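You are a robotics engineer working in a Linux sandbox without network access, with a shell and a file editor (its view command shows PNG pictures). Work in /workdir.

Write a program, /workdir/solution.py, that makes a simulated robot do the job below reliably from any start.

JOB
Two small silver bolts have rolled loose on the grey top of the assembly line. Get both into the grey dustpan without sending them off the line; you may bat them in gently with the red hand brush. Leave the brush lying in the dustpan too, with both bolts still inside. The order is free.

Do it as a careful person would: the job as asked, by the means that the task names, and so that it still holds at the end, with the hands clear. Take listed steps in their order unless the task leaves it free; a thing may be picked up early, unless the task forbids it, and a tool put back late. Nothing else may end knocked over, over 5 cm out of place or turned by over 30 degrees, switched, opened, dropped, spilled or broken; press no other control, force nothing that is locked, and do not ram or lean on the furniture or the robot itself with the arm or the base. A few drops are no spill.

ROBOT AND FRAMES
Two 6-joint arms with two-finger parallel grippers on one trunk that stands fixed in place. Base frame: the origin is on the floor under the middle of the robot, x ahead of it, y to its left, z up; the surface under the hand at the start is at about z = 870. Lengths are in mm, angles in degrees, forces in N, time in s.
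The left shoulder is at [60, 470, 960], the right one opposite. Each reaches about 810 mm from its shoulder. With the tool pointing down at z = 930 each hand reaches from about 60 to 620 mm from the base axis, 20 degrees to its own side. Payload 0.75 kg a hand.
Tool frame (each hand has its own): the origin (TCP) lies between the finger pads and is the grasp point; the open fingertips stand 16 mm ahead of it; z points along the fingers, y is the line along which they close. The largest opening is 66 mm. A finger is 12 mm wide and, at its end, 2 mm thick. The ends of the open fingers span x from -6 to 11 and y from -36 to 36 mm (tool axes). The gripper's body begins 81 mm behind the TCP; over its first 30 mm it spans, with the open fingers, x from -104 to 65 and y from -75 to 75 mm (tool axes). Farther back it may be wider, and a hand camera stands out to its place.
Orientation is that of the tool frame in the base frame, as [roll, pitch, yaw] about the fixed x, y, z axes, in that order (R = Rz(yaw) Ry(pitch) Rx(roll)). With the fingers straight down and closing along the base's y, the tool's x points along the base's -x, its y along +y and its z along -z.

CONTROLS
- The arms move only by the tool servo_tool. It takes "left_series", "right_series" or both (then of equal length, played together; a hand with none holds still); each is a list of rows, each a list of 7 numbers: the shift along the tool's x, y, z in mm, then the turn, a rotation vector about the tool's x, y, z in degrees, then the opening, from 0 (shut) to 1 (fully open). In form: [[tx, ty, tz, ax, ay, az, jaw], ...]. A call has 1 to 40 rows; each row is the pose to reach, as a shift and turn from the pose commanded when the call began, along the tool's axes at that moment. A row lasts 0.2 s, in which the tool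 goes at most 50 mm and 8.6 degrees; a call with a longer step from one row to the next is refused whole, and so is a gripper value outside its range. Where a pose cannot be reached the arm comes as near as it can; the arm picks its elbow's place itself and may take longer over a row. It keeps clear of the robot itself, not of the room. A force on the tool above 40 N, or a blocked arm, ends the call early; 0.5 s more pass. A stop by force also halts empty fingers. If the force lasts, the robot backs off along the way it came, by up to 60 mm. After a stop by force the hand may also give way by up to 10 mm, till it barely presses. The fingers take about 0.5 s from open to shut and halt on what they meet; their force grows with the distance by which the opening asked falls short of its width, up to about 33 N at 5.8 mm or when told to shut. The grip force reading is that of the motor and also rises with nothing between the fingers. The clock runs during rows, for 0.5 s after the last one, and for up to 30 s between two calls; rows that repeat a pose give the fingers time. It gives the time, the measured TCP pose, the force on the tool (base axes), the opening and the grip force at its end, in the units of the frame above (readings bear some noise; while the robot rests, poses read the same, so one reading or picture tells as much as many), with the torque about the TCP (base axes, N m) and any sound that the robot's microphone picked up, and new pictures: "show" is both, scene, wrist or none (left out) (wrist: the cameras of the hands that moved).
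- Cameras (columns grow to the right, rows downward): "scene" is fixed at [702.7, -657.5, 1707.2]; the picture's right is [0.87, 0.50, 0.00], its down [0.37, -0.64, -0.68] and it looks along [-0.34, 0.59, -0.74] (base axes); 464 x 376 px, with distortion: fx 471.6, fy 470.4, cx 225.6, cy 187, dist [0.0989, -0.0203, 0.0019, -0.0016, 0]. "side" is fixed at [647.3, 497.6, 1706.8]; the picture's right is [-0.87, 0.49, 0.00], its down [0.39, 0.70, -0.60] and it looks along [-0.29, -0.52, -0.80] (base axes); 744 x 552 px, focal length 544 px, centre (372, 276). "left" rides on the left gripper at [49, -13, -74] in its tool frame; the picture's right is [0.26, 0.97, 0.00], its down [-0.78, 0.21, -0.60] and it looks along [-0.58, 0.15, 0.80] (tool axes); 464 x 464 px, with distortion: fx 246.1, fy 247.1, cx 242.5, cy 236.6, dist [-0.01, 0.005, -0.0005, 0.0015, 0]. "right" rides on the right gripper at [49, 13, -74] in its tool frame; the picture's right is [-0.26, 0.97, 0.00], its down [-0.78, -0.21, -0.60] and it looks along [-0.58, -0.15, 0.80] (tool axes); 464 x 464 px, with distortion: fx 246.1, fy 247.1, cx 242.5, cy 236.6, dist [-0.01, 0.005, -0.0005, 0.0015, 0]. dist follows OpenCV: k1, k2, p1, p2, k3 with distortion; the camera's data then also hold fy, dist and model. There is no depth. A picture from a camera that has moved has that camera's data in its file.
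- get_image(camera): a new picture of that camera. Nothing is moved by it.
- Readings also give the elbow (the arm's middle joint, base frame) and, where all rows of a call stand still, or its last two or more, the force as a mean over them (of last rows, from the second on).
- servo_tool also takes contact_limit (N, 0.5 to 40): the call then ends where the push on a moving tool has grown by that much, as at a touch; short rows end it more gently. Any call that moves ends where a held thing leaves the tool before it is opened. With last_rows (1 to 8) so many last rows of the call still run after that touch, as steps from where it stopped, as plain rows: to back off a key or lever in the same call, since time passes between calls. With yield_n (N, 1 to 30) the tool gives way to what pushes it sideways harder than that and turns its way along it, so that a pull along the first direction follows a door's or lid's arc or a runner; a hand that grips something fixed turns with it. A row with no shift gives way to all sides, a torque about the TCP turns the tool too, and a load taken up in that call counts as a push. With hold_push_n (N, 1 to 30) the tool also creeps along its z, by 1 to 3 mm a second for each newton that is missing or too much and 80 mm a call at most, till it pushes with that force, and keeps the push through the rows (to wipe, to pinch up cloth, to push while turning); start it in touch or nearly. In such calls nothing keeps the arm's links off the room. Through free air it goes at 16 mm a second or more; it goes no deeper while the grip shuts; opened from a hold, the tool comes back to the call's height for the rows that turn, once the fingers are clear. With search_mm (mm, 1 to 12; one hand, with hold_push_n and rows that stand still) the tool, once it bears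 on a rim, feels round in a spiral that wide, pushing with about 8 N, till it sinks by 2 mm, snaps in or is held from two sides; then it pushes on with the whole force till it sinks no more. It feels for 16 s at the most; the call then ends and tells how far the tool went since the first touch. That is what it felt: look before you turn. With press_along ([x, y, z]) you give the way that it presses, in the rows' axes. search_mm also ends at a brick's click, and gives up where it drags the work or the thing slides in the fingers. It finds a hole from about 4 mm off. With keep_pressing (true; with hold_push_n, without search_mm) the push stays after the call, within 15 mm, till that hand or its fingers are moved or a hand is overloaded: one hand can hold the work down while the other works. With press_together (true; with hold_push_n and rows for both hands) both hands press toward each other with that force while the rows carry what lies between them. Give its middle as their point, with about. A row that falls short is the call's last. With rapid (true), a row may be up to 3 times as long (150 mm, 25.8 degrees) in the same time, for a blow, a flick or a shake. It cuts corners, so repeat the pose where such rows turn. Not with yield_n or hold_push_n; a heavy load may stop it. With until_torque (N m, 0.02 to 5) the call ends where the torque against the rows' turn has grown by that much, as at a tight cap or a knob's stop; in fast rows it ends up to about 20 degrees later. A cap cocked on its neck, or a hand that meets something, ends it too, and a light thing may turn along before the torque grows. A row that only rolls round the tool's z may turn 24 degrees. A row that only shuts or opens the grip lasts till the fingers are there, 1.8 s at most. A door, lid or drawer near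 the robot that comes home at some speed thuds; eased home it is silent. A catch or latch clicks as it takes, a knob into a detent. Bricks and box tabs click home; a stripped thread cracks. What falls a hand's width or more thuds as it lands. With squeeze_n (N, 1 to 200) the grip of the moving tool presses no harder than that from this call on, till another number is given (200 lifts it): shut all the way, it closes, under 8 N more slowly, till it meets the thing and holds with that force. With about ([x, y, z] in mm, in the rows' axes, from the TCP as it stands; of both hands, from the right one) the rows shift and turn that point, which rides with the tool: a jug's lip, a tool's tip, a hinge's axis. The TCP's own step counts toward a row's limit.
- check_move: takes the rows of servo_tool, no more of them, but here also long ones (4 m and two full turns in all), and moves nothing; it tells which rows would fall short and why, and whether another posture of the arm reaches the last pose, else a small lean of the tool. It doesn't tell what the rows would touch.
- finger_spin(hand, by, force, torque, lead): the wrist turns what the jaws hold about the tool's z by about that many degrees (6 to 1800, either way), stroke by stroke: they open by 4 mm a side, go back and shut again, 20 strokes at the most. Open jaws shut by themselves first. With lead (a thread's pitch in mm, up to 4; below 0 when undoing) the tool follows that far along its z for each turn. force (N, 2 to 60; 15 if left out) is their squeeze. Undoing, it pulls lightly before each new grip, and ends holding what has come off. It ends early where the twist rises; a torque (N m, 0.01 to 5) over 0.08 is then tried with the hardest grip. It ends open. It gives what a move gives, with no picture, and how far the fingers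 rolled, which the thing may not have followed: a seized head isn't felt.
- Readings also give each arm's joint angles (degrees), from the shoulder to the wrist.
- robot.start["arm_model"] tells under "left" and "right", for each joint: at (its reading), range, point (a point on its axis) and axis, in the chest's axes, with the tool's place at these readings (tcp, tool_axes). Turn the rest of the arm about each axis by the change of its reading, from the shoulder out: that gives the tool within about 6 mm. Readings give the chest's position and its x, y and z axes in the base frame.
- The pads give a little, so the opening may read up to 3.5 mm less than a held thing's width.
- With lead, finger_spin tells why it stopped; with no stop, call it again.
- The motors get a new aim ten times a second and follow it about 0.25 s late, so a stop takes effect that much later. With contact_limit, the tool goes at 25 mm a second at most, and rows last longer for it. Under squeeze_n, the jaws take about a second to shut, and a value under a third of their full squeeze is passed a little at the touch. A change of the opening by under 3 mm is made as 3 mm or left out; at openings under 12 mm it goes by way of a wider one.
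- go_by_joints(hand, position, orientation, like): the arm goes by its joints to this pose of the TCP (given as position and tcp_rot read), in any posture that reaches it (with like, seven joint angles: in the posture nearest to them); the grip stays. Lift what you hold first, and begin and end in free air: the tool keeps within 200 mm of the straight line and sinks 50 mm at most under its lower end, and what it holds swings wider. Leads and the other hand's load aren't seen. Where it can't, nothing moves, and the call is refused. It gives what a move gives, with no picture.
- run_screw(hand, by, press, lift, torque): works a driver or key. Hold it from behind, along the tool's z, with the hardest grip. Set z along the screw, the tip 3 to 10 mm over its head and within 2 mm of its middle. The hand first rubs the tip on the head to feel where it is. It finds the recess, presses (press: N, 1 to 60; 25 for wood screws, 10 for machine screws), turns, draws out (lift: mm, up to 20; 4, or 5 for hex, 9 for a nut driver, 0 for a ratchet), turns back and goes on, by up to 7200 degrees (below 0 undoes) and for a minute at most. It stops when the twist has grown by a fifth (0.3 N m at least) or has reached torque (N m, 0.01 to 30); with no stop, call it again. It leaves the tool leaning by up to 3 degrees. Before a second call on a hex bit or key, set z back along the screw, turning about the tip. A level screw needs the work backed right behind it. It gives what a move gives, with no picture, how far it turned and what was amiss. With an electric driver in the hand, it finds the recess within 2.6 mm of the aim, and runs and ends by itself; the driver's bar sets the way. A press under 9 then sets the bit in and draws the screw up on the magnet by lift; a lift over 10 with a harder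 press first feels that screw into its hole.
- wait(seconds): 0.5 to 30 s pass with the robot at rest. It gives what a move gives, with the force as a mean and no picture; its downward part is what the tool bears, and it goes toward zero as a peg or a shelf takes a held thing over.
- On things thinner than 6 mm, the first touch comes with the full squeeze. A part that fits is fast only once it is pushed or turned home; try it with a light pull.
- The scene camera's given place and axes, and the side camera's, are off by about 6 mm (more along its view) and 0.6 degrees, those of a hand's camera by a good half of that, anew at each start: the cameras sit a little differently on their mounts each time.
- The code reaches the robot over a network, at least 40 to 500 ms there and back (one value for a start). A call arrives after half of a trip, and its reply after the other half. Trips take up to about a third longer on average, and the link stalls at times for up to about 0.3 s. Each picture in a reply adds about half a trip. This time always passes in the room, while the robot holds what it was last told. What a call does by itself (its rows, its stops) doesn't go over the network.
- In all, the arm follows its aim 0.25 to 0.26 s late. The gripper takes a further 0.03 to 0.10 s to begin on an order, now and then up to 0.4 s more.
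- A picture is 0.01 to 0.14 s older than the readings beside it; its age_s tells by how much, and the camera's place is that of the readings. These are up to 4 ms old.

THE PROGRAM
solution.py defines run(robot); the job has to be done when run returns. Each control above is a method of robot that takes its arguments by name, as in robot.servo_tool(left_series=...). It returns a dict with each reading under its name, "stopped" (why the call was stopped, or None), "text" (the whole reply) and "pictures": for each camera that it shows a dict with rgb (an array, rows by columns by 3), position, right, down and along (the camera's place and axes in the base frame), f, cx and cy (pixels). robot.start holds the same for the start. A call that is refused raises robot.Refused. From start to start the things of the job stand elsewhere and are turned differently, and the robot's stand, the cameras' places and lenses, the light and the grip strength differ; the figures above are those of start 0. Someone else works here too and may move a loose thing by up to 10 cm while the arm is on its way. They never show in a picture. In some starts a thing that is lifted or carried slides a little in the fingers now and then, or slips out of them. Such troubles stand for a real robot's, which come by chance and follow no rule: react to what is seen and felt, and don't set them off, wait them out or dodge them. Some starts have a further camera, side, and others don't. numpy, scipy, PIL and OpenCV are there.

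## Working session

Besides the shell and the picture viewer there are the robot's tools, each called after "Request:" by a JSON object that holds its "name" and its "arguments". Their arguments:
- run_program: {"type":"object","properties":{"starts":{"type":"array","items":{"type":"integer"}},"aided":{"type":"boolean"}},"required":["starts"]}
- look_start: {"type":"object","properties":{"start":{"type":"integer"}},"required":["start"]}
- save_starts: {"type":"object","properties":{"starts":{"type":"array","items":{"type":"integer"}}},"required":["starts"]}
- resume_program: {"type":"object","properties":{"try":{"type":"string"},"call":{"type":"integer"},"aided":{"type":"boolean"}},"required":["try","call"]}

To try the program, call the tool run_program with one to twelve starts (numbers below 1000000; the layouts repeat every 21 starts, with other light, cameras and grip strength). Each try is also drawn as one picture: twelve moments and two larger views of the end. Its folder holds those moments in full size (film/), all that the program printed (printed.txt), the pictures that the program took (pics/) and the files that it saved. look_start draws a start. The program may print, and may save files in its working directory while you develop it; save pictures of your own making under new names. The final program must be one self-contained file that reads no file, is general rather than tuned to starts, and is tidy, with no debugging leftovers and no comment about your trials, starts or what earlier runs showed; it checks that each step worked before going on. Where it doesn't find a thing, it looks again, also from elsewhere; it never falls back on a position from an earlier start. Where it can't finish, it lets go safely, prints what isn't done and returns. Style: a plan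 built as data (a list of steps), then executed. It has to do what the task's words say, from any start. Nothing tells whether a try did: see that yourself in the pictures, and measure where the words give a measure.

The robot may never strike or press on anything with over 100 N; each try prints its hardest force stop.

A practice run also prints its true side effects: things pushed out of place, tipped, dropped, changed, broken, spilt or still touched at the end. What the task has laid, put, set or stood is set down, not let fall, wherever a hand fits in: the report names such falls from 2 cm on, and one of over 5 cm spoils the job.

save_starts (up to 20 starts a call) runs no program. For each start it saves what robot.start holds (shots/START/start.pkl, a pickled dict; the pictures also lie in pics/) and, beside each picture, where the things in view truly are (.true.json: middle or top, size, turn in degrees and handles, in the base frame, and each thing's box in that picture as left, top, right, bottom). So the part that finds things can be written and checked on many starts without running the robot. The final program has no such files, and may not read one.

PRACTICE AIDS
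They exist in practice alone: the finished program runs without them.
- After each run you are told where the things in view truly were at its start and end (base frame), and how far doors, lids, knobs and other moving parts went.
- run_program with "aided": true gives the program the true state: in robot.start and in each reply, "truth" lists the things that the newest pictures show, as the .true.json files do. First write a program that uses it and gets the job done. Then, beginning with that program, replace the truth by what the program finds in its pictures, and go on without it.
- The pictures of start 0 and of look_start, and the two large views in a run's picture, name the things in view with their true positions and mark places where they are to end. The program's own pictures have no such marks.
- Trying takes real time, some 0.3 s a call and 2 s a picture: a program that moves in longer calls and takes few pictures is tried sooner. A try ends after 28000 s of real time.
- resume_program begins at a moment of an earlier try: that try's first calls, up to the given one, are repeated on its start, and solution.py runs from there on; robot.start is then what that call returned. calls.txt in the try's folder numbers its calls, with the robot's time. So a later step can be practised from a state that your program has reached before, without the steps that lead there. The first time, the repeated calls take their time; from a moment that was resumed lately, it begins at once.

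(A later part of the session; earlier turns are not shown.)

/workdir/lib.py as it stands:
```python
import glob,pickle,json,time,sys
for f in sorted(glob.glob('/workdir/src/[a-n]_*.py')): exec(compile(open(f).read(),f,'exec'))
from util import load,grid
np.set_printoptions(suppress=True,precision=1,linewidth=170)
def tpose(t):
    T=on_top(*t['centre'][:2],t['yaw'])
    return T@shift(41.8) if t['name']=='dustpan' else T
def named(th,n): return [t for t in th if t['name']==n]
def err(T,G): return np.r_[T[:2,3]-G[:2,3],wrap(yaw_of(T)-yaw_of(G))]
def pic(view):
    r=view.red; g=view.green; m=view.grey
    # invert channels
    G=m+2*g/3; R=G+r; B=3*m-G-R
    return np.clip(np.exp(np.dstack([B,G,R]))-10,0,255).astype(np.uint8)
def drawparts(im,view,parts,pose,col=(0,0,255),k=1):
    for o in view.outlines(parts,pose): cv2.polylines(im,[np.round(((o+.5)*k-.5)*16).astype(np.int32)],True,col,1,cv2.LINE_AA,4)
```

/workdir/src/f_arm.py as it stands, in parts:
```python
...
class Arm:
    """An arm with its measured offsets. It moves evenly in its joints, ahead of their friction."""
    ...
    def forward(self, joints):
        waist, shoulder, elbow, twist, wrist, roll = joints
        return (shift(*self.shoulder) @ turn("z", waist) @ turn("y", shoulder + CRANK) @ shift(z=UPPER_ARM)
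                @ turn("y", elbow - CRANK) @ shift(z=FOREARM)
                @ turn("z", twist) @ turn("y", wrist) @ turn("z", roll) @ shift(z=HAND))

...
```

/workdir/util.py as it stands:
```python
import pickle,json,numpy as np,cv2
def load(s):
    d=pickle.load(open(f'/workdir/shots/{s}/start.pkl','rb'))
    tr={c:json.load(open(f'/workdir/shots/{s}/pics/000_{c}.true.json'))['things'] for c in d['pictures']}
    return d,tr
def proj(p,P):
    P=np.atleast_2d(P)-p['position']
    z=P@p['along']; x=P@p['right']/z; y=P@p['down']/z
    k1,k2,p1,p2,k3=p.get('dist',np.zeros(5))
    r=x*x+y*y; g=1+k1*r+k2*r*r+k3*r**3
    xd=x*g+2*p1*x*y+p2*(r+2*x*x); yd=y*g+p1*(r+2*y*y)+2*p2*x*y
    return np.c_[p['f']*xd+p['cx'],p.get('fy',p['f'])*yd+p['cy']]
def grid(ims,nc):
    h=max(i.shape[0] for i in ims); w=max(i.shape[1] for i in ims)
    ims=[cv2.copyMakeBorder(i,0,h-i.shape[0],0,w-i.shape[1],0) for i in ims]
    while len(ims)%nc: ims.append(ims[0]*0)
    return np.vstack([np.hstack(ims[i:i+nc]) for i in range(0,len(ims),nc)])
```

```bash
cd /workdir && cat > t28.py <<'EOF'
from lib import *
d,_=load(0)
class R: start=d
a=Arm(R,'left')
def jac(q):
    T=a.forward(q); J=[]
    for j in range(6):
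        dq=np.zeros(6); dq[j]=.01; T2=a.forward(q+dq)
        J.append(np.r_[(T2-T)[:3,3]/1000, Rotation.from_matrix(T2[:3,:3]@T[:3,:3].T).as_rotvec()]/np.radians(.01))
    return np.array(J).T
if __name__=='__main__':
  np.set_printoptions(precision=2)
  L=pickle.load(open('runs/006_start0/fr.pkl','rb'))
  for i,e in enumerate(L):
    if i<44 or 126<i<150 or i>168:
        tau=jac(e['q']).T@np.r_[e['F'],e['T']]
        print(i,e['tag'],e['cmd'][1:3],e['q'][1:3],'lag',(e['q']-e['cmd'])[[1,2,4]],'tau',tau[[0,1,2,4]],'F %.0f'%np.linalg.norm(e['F']))
EOF
python3 t28.py
```

```text
0 align [ 0.83 75.3 ] [ 2.2 75.7] lag [1.38 0.4  0.1 ] tau [0.09 1.79 2.03 0.16] F 7
1 big [ 0. 95.] [ 2.  95.1] lag [2.  0.1 0.1] tau [-0.63 -0.65 -5.63 -3.39] F 19
2 j1 [ 0.5 95. ] [ 2.  95.3] lag [ 1.5  0.3 -0.1] tau [-0.62  1.02 -0.29 -0.98] F 5
3 j1 [ 1. 95.] [ 2.  95.3] lag [1.  0.3 0.1] tau [-0.26  0.56  1.36  0.43] F 4
4 j1 [ 1.5 95. ] [ 2.  95.4] lag [ 0.5  0.4 -0.1] tau [-0.6  -1.36 -1.92 -0.4 ] F 6
5 j1 [ 2. 95.] [ 2.3 95.4] lag [ 0.3  0.4 -0.1] tau [-0.07  0.24  2.98  1.72] F 10
6 j1 [ 2.5 95. ] [ 2.7 95.4] lag [ 0.2  0.4 -0.2] tau [-0.2  -0.37  1.87  1.24] F 8
7 j1 [ 3. 95.] [ 3.  95.4] lag [ 0.   0.4 -0.2] tau [-0.2  -1.12 -0.7   0.1 ] F 3
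8 j1 [ 2.5 95. ] [ 3.  95.4] lag [0.5 0.4 0.2] tau [0.12 0.31 1.95 1.28] F 6
9 j1 [ 2. 95.] [ 3.  95.3] lag [1.  0.3 0.2] tau [ 0.01  0.22 -0.73 -0.35] F 3
10 j1 [ 1.5 95. ] [ 3.  95.3] lag [1.5 0.3 0.1] tau [-0.37  0.58 -0.98 -0.78] F 5
11 j1 [ 1. 95.] [ 2.9 95.3] lag [1.9 0.3 0.1] tau [-0.4   1.86  0.35 -0.97] F 6
12 j1 [ 0.5 95. ] [ 2.6 95.3] lag [2.1 0.3 0.2] tau [ 0.24  1.13 -1.78 -1.68] F 10
13 j1 [ 0. 95.] [ 2.  95.3] lag [2.  0.3 0.1] tau [-0.32  0.25 -3.76 -2.54] F 14
14 j1 [-0.5 95. ] [ 1.3 95.3] lag [1.8 0.3 0.1] tau [ 0.34 -0.41 -5.1  -3.3 ] F 17
15 j1 [ 0. 95.] [ 1.3 95.6] lag [ 1.3  0.6 -0.2] tau [ 0.15  0.96 -0.98 -1.42] F 6
16 j1 [ 0.5 95. ] [ 1.3 95.7] lag [0.8 0.7 0. ] tau [-0.48  1.03  1.05 -0.06] F 4
17 j1 [ 1. 95.] [ 1.3 95.7] lag [ 0.3  0.7 -0.4] tau [ 0.01 -0.29  0.1   0.11] F 1
18 j1 [ 3. 95.] [ 2.9 95.7] lag [-0.1  0.7 -0.2] tau [ 0.72 -0.24  1.99  1.35] F 8
19 j1 [-0.5 95. ] [ 1.1 95.6] lag [1.6 0.6 0.1] tau [ 0.35  1.75 -1.35 -1.75] F 10
20 j1 [ 0.5 95. ] [ 1.1 95.7] lag [ 0.6  0.7 -0.3] tau [0.05 0.63 1.44 0.49] F 4
21 j1 [ 2. 95.] [ 2.  95.7] lag [ 0.   0.7 -0.2] tau [ 0.11 -0.18  2.16  1.57] F 8
22 j1 [-0.5 95. ] [ 1.1 95.6] lag [ 1.6  0.6 -0.1] tau [ 0.06 -0.2  -4.22 -2.8 ] F 14
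23 j2 [-0.5 95.5] [ 1.1 95.7] lag [ 1.6  0.2 -0.1] tau [ 0.21 -0.51 -4.28 -2.83] F 14
24 j2 [-0.5 96. ] [ 1.  96.3] lag [ 1.5  0.3 -0.2] tau [-0.23 -0.41 -4.63 -3.08] F 15
25 j2 [-0.5 96.5] [ 1.  96.7] lag [ 1.5  0.2 -0.2] tau [-0.11 -0.01 -2.31 -1.88] F 8
26 j2 [-0.5 97. ] [ 1.  96.9] lag [ 1.5 -0.1 -0.1] tau [-0.42 -0.79 -4.33 -2.86] F 13
27 j2 [-0.5 97.5] [ 1.  97.3] lag [ 1.5 -0.2 -0.1] tau [ 0.26 -0.47 -3.92 -2.57] F 13
28 j2 [-0.5 98. ] [ 1.  97.9] lag [ 1.5 -0.1  0.1] tau [-0.35 -0.87 -4.52 -2.6 ] F 14
29 j2 [-0.5 97.5] [ 0.9 97.9] lag [1.4 0.4 0.1] tau [-0.68  1.1  -0.83 -0.87] F 7
30 j2 [-0.5 97. ] [ 0.9 97.5] lag [1.4 0.5 0.2] tau [0.18 1.89 3.2  1.29] F 8
31 j2 [-0.5 96.5] [ 0.9 97.2] lag [1.4 0.7 0. ] tau [-0.15  1.68  1.57  0.45] F 4
32 j2 [-0.5 96. ] [ 0.9 97. ] lag [ 1.4  1.  -0.2] tau [0.06 1.7  1.94 0.74] F 4
33 j2 [-0.5 95.5] [ 0.9 96.5] lag [ 1.4  1.  -0.2] tau [-0.36  2.45  3.74  1.37] F 9
34 j2 [-0.5 95. ] [ 0.8 95.9] lag [ 1.3  0.9 -0.2] tau [-0.07  2.58  3.39  0.97] F 9
35 j2 [-0.5 94.5] [ 0.8 95.2] lag [1.3 0.7 0.3] tau [-0.33  2.36  3.13  0.88] F 8
36 j2 [-0.5 95. ] [ 0.8 95.2] lag [1.3 0.2 0. ] tau [-0.11 -0.15 -2.72 -1.9 ] F 9
37 j2 [-0.5 95.5] [ 0.8 95.8] lag [ 1.3  0.3 -0.1] tau [ 0.39 -0.15 -2.85 -2.2 ] F 9
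38 j2 [-0.5 96. ] [ 0.8 96.2] lag [ 1.3  0.2 -0.1] tau [-0.46 -0.93 -4.56 -2.77] F 14
39 j2 [-0.5 98. ] [ 0.8 98.1] lag [ 1.3  0.1 -0.1] tau [ 0.48 -0.94 -4.11 -2.48] F 12
40 j2 [-0.5 94.5] [ 0.7 95.5] lag [ 1.2  1.  -0.1] tau [-0.11  2.24  3.48  1.36] F 9
41 j2 [-0.5 95.5] [ 0.7 96.1] lag [ 1.2  0.6 -0.3] tau [ 0.59 -0.93 -4.26 -2.28] F 13
42 j2 [-0.5 97. ] [ 0.7 97. ] lag [ 1.2  0.  -0.2] tau [ 0.1  -0.73 -3.48 -2.29] F 10
43 j2 [-0.5 94.5] [ 0.7 96. ] lag [ 1.2  1.5 -0.3] tau [0.18 2.41 3.03 1.16] F 7
127 j2 [34.5 50.5] [36.2 51.3] lag [ 1.7  0.8 -0.3] tau [ 0.31  0.16 -1.76 -1.8 ] F 10
128 j2 [34.5 52. ] [36.2 53.1] lag [ 1.7  1.1 -0.4] tau [-0.37 -1.9  -5.61 -4.02] F 25
129 j2 [34.5 49.5] [36.1 51.1] lag [ 1.6  1.6 -0.2] tau [0.07 4.57 5.03 2.6 ] F 15
130 big [45. 36.] [45.3 37. ] lag [0.3 1.  0.2] tau [-0.01  2.71  6.21  4.91] F 36
131 j1 [45.5 36. ] [46.1 36.7] lag [0.6 0.7 0.1] tau [0.57 2.54 5.91 4.74] F 34
132 j1 [46. 36.] [46.5 36.3] lag [ 0.5  0.3 -0.1] tau [ 0.87 -4.27 -3.68 -1.78] F 11
133 j1 [46.5 36. ] [46.7 36.8] lag [ 0.2  0.8 -0.3] tau [-0.57 -4.   -3.24 -1.45] F 9
134 j1 [47. 36.] [47.  36.9] lag [ 0.   0.9 -0.4] tau [-0.2  -3.96 -3.13 -1.37] F 8
135 j1 [47.5 36. ] [47.6 37.1] lag [ 0.1  1.1 -0.1] tau [-0.75 -1.6   0.29  1.02] F 9
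136 j1 [48. 36.] [48.1 37.4] lag [ 0.1  1.4 -0.7] tau [ 0.87 -3.52 -3.1  -1.51] F 9
137 j1 [47.5 36. ] [48.  36.9] lag [0.5 0.9 0.1] tau [0.93 1.32 4.34 3.81] F 27
138 j1 [47. 36.] [48.2 37.7] lag [ 1.2  1.7 -0.6] tau [-0.13  1.21  0.46 -0.07] F 3
139 j1 [46.5 36. ] [48.1 37.7] lag [ 1.6  1.7 -0.2] tau [-0.42  4.08  3.63  1.78] F 11
140 j1 [46. 36.] [48.  36.8] lag [2.  0.8 0.3] tau [0.53 3.33 3.03 1.69] F 8
141 j1 [45.5 36. ] [48.1 37.5] lag [ 2.6  1.5 -0.5] tau [-0.47  2.81 -0.25 -1.43] F 15
142 j1 [45. 36.] [47.8 37.1] lag [ 2.8  1.1 -0.1] tau [-0.72  0.97 -2.86 -3.05] F 27
143 j1 [44.5 36. ] [47.3 37.1] lag [2.8 1.1 0. ] tau [-0.61  3.15  0.05 -1.22] F 15
144 j1 [45. 36.] [47.1 37.8] lag [ 2.1  1.8 -0.5] tau [0.89 5.45 4.1  1.7 ] F 10
145 j1 [45.5 36. ] [47.  36.8] lag [1.5 0.8 0.1] tau [-0.46  3.35  5.05  3.53] F 24
146 j1 [46. 36.] [47.  36.8] lag [ 1.   0.8 -0.2] tau [-0.01 -0.03  1.17  1.07] F 10
147 j1 [48. 36.] [48.8 36.2] lag [0.8 0.2 0.5] tau [0.07 2.63 6.05 4.86] F 35
148 j1 [44.5 36. ] [48.2 35.5] lag [ 3.7 -0.5  0.9] tau [0.34 5.44 3.14 0.81] F 8
149 j1 [45.5 36. ] [48.1 36.4] lag [2.6 0.4 0.1] tau [-0.3   1.38 -1.73 -2.3 ] F 20
169 j2 [44.5 35.5] [46.3 35.3] lag [ 1.8 -0.2  0.9] tau [-0.5   2.07  2.89  2.2 ] F 12
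170 j2 [44.5 36.5] [46.4 36.2] lag [ 1.9 -0.3  0.4] tau [-0.4   2.68  3.67  2.46] F 17
171 j2 [44.5 38. ] [46.5 37.1] lag [ 2.  -0.9  0.9] tau [ 0.29 -0.    0.23  0.11] F 3
172 j2 [44.5 35.5] [46.4 36.4] lag [1.9 0.9 0.1] tau [0.35 3.65 4.61 3.14] F 18
173 big [48. 29.] [48.8 29.2] lag [0.8 0.2 0.5] tau [-0.64 -3.19 -2.62 -1.28] F 9
174 j1 [48.5 29. ] [48.9 29.9] lag [ 0.4  0.9 -0.3] tau [ 0.39 -2.39 -1.66 -0.64] F 4
175 j1 [49. 29.] [49.6 29.8] lag [ 0.6  0.8 -0.1] tau [-0.96  2.02  4.85  4.15] F 36
176 j1 [49.5 29. ] [49.9 29.6] lag [ 0.4  0.6 -0.1] tau [-0.51 -2.28 -0.52  0.58] F 8
177 j1 [50. 29.] [50.4 29.6] lag [ 0.4  0.6 -0.1] tau [-0.24 -3.92 -3.09 -1.44] F 10
178 j1 [50.5 29. ] [50.6 30.5] lag [ 0.1  1.5 -0.4] tau [ 0.49 -3.17 -2.75 -1.38] F 10
179 j1 [51. 29.] [51.2 30.7] lag [ 0.2  1.7 -0.3] tau [-1.04  2.17  5.07  4.25] F 36
180 j1 [50.5 29. ] [51.4 31.1] lag [ 0.9  2.1 -0.9] tau [-0.69 -2.3  -3.99 -3.02] F 25
181 j1 [50. 29.] [51.2 29.7] lag [ 1.2  0.7 -0.2] tau [-0.03 -1.96 -3.03 -2.26] F 19
182 j1 [49.5 29. ] [50.8 28.5] lag [ 1.3 -0.5  0.8] tau [0.33 1.99 4.56 4.  ] F 34
183 j1 [49. 29.] [51.2 29.5] lag [2.2 0.5 0.2] tau [ 0.22 -1.75 -4.11 -3.52] F 31
184 j1 [48.5 29. ] [51.  29.4] lag [2.5 0.4 0.4] tau [0.47 3.64 2.49 0.94] F 6
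185 j1 [48. 29.] [50.7 29.9] lag [2.7 0.9 0.3] tau [-0.42  5.48  3.88  1.62] F 10
186 j1 [47.5 29. ] [50.6 29.5] lag [3.1 0.5 0.1] tau [-0.81  2.   -0.96 -1.9 ] F 22
187 stop [48.73 30.3 ] [50.1 30.7] lag [1.38 0.4  0.  ] tau [-0.2   1.22  2.24  1.89] F 13
188 align [48.73 30.3 ] [50.  30.5] lag [1.27 0.2  0.5 ] tau [0.97 2.63 4.75 3.75] F 31
189 j1 [49.23 30.3 ] [50.2 30.7] lag [0.98 0.4  0.  ] tau [ 0.51 -2.76 -2.74 -1.54] F 12
190 j1 [49.73 30.3 ] [50.7 30.3] lag [0.98 0.   0.3 ] tau [ 0.09 -4.13 -3.81 -2.09] F 14
191 j1 [51.73 30.3 ] [53.1 29.6] lag [ 1.38 -0.7   0.6 ] tau [-0.09  2.48  5.19  4.37] F 36
192 stop [50.52 29.4 ] [51.9 29.8] lag [1.38 0.4  0.  ] tau [-0.26  0.07 -0.31 -0.29] F 4
193 align [50.52 29.4 ] [51.8 29.8] lag [1.27 0.4  0.4 ] tau [-0.3   2.2   4.24  3.45] F 29
194 j1 [51.52 29.4 ] [52.1 30.2] lag [ 0.58  0.8  -0.2 ] tau [ 0.32 -3.66 -3.39 -1.85] F 13
195 j1 [53.02 29.4 ] [53.2 30.8] lag [ 0.18  1.4  -0.5 ] tau [ 0.38 -3.42 -3.28 -1.82] F 13
196 j1 [50.52 29.4 ] [53.2 30.7] lag [ 2.68  1.3  -0.3 ] tau [ 0.2   1.61 -2.76 -3.47] F 36
197 stop [51.52 31.2 ] [52.9 31.6] lag [1.38 0.4  0.  ] tau [-0.51  3.26  4.74  3.36] F 27
198 align [51.52 31.2 ] [52.8 31.4] lag [1.27 0.2  0.5 ] tau [-0.04  2.43  4.57  3.58] F 29
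199 j2 [51.52 31.7 ] [53.  31.6] lag [ 1.48 -0.1   0.2 ] tau [-0.48 -2.3  -2.61 -1.62] F 12
200 j2 [51.52 32.2 ] [53.  31.8] lag [ 1.48 -0.4   0.7 ] tau [0.22 1.53 2.89 2.29] F 18
201 j2 [51.52 32.7 ] [53.2 32.7] lag [1.68 0.   0.  ] tau [ 0.23 -0.58 -1.21 -0.98] F 8
202 j2 [51.52 33.2 ] [53.3 33.5] lag [ 1.77  0.3  -0.1 ] tau [ 0.31 -0.72 -2.   -1.82] F 13
203 j2 [51.52 33.7 ] [53.2 33.7] lag [1.68 0.   0.5 ] tau [0.03 3.23 4.93 3.49] F 27
204 j2 [51.52 33.2 ] [53.2 33.1] lag [ 1.68 -0.1   0.8 ] tau [-0.61  1.86  3.32  2.66] F 19
205 j2 [51.52 32.7 ] [53.  32.2] lag [ 1.48 -0.5   1.  ] tau [-0.89  2.18  4.83  3.9 ] F 33
206 j2 [51.52 32.2 ] [53.2 32.4] lag [1.68 0.2  0.3 ] tau [ 0.4  -2.3  -3.92 -2.88] F 24
207 j2 [51.52 31.7 ] [53.  32.3] lag [1.48 0.6  0.4 ] tau [-0.16  2.9   4.48  3.23] F 26
208 j2 [51.52 31.2 ] [53.  31.4] lag [1.48 0.2  0.6 ] tau [-0.42 -0.52 -0.38 -0.04] F 2
209 j2 [51.52 30.7 ] [53.  31.8] lag [ 1.48  1.1  -0.1 ] tau [-0.05  0.47 -0.33 -0.49] F 6
210 j2 [51.52 30.2 ] [52.8 30. ] lag [ 1.27 -0.2   0.6 ] tau [ 0.39 -2.99 -3.15 -1.91] F 14
211 j2 [51.52 30.7 ] [53. 31.] lag [1.48 0.3  0.2 ] tau [ 0.34 -1.62 -3.07 -2.41] F 20
212 j2 [51.52 31.2 ] [53.  31.9] lag [1.48 0.7  0.1 ] tau [0.01 0.88 0.81 0.42] F 3
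213 j2 [51.52 31.7 ] [53.1 32. ] lag [1.58 0.3  0.2 ] tau [ 0.11 -1.21 -2.09 -1.6 ] F 13
214 j2 [51.52 33.7 ] [53.4 34. ] lag [1.88 0.3  0.1 ] tau [-0.06 -2.9  -4.47 -3.11] F 24
215 j2 [51.52 30.2 ] [53.  29.3] lag [ 1.48 -0.9   0.6 ] tau [0.31 1.91 4.74 4.12] F 36
216 j2 [51.52 31.2 ] [53.6 31.3] lag [2.08 0.1  0.1 ] tau [ 0.42 -1.88 -3.67 -2.85] F 25
217 j2 [51.52 32.7 ] [53.7 32.7] lag [2.18 0.   0.3 ] tau [0.36 2.65 2.52 1.38] F 9
218 j2 [51.52 30.2 ] [53.1 28.8] lag [ 1.58 -1.4   1.3 ] tau [-0.79 -2.49 -1.93 -0.84] F 6
```

```bash
cd /workdir && cat > t29.py <<'EOF'
from t28 import *
np.set_printoptions(precision=2)
import matplotlib
EOF
cat > t29.py <<'EOF'
from t28 import *
np.set_printoptions(precision=2)
for s in (0,1):
    L=pickle.load(open(f'runs/006_start{s}/fr.pkl','rb'))
    F=np.array([np.linalg.norm(e['F']) for e in L]); el=np.array([e['cmd'][2] for e in L])
    for lo,hi in ((85,99),(60,80),(45,55),(34.2,40),(25,34.2)):
        m=(el>lo)&(el<hi); lag=np.array([e['q']-e['cmd'] for e in L])[m]
        print(s,lo,np.sort(F[m])[-8:].round(),'sh lag',np.percentile(lag[:,1],[5,95]),'el',np.percentile(lag[:,2],[5,95]), 'corr',np.corrcoef(lag[:,2],lag[:,4])[0,1].round(2))
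    print([(i,L[i-1]['tag'],L[i-1]['cmd'][1:3].round(1)) for i,e in enumerate(L) if e['tag']=='stop'])
    # reading noise: pose from joints vs reported position
    d=np.array([a.forward(e['q'])[:3,3]-e['pos'] for e in L]); print('fk',d.mean(0),d.std(0))
EOF
python3 t29.py; grep -c . runs/006_start1/calls.txt; sed -n 100,104p runs/006_start1/calls.txt
```

```text
0 85 [14. 14. 14. 14. 14. 15. 17. 19.] sh lag [0.02 1.99] el [-0.09  1.  ] corr -0.32
0 60 [21. 21. 21. 21. 22. 23. 23. 24.] sh lag [0.2  2.38] el [0.4  1.27] corr -0.11
0 45 [28. 28. 29. 29. 32. 33. 33. 34.] sh lag [-0.1   2.29] el [0.6 1.8] corr -0.68
0 34.2 [27. 27. 27. 30. 34. 35. 36. 38.] sh lag [0.11 2.8 ] el [-0.29  1.7 ] corr -0.84
0 25 [31. 33. 34. 36. 36. 36. 36. 36.] sh lag [0.25 2.63] el [-0.65  1.47] corr -0.87
[(187, 'j1', array([47.5, 29. ])), (192, 'j1', array([51.7, 30.3])), (197, 'j1', array([50.5, 29.4]))]
fk [-0.13 -0.27 -0.42] [0.25 0.25 0.39]
1 85 [14. 15. 15. 15. 16. 17. 17. 18.] sh lag [0.01 2.2 ] el [0.   0.89] corr -0.04
1 60 [20. 20. 20. 20. 20. 21. 22. 23.] sh lag [0.02 2.5 ] el [0.3 1.1] corr -0.28
1 45 [26. 26. 27. 28. 28. 30. 31. 32.] sh lag [-0.08  2.6 ] el [0.4  1.29] corr -0.28
1 34.2 [29. 31. 32. 33. 35. 35. 39. 40.] sh lag [0.31 3.  ] el [0. 1.] corr -0.6
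1 25 [26. 28. 29. 30. 31. 33. 33. 35.] sh lag [0.2  3.04] el [-0.76  1.2 ] corr -0.85
[(185, 'j1', array([48.5, 29. ])), (196, 'j1', array([49. , 29.3]))]
fk [-0.12 -0.23 -0.45] [0.23 0.24 0.4 ]
218
100 143.2 s servo_tool
101 144.5 s servo_tool
102 145.8 s servo_tool
103 147.1 s servo_tool
104 148.4 s servo_tool
```

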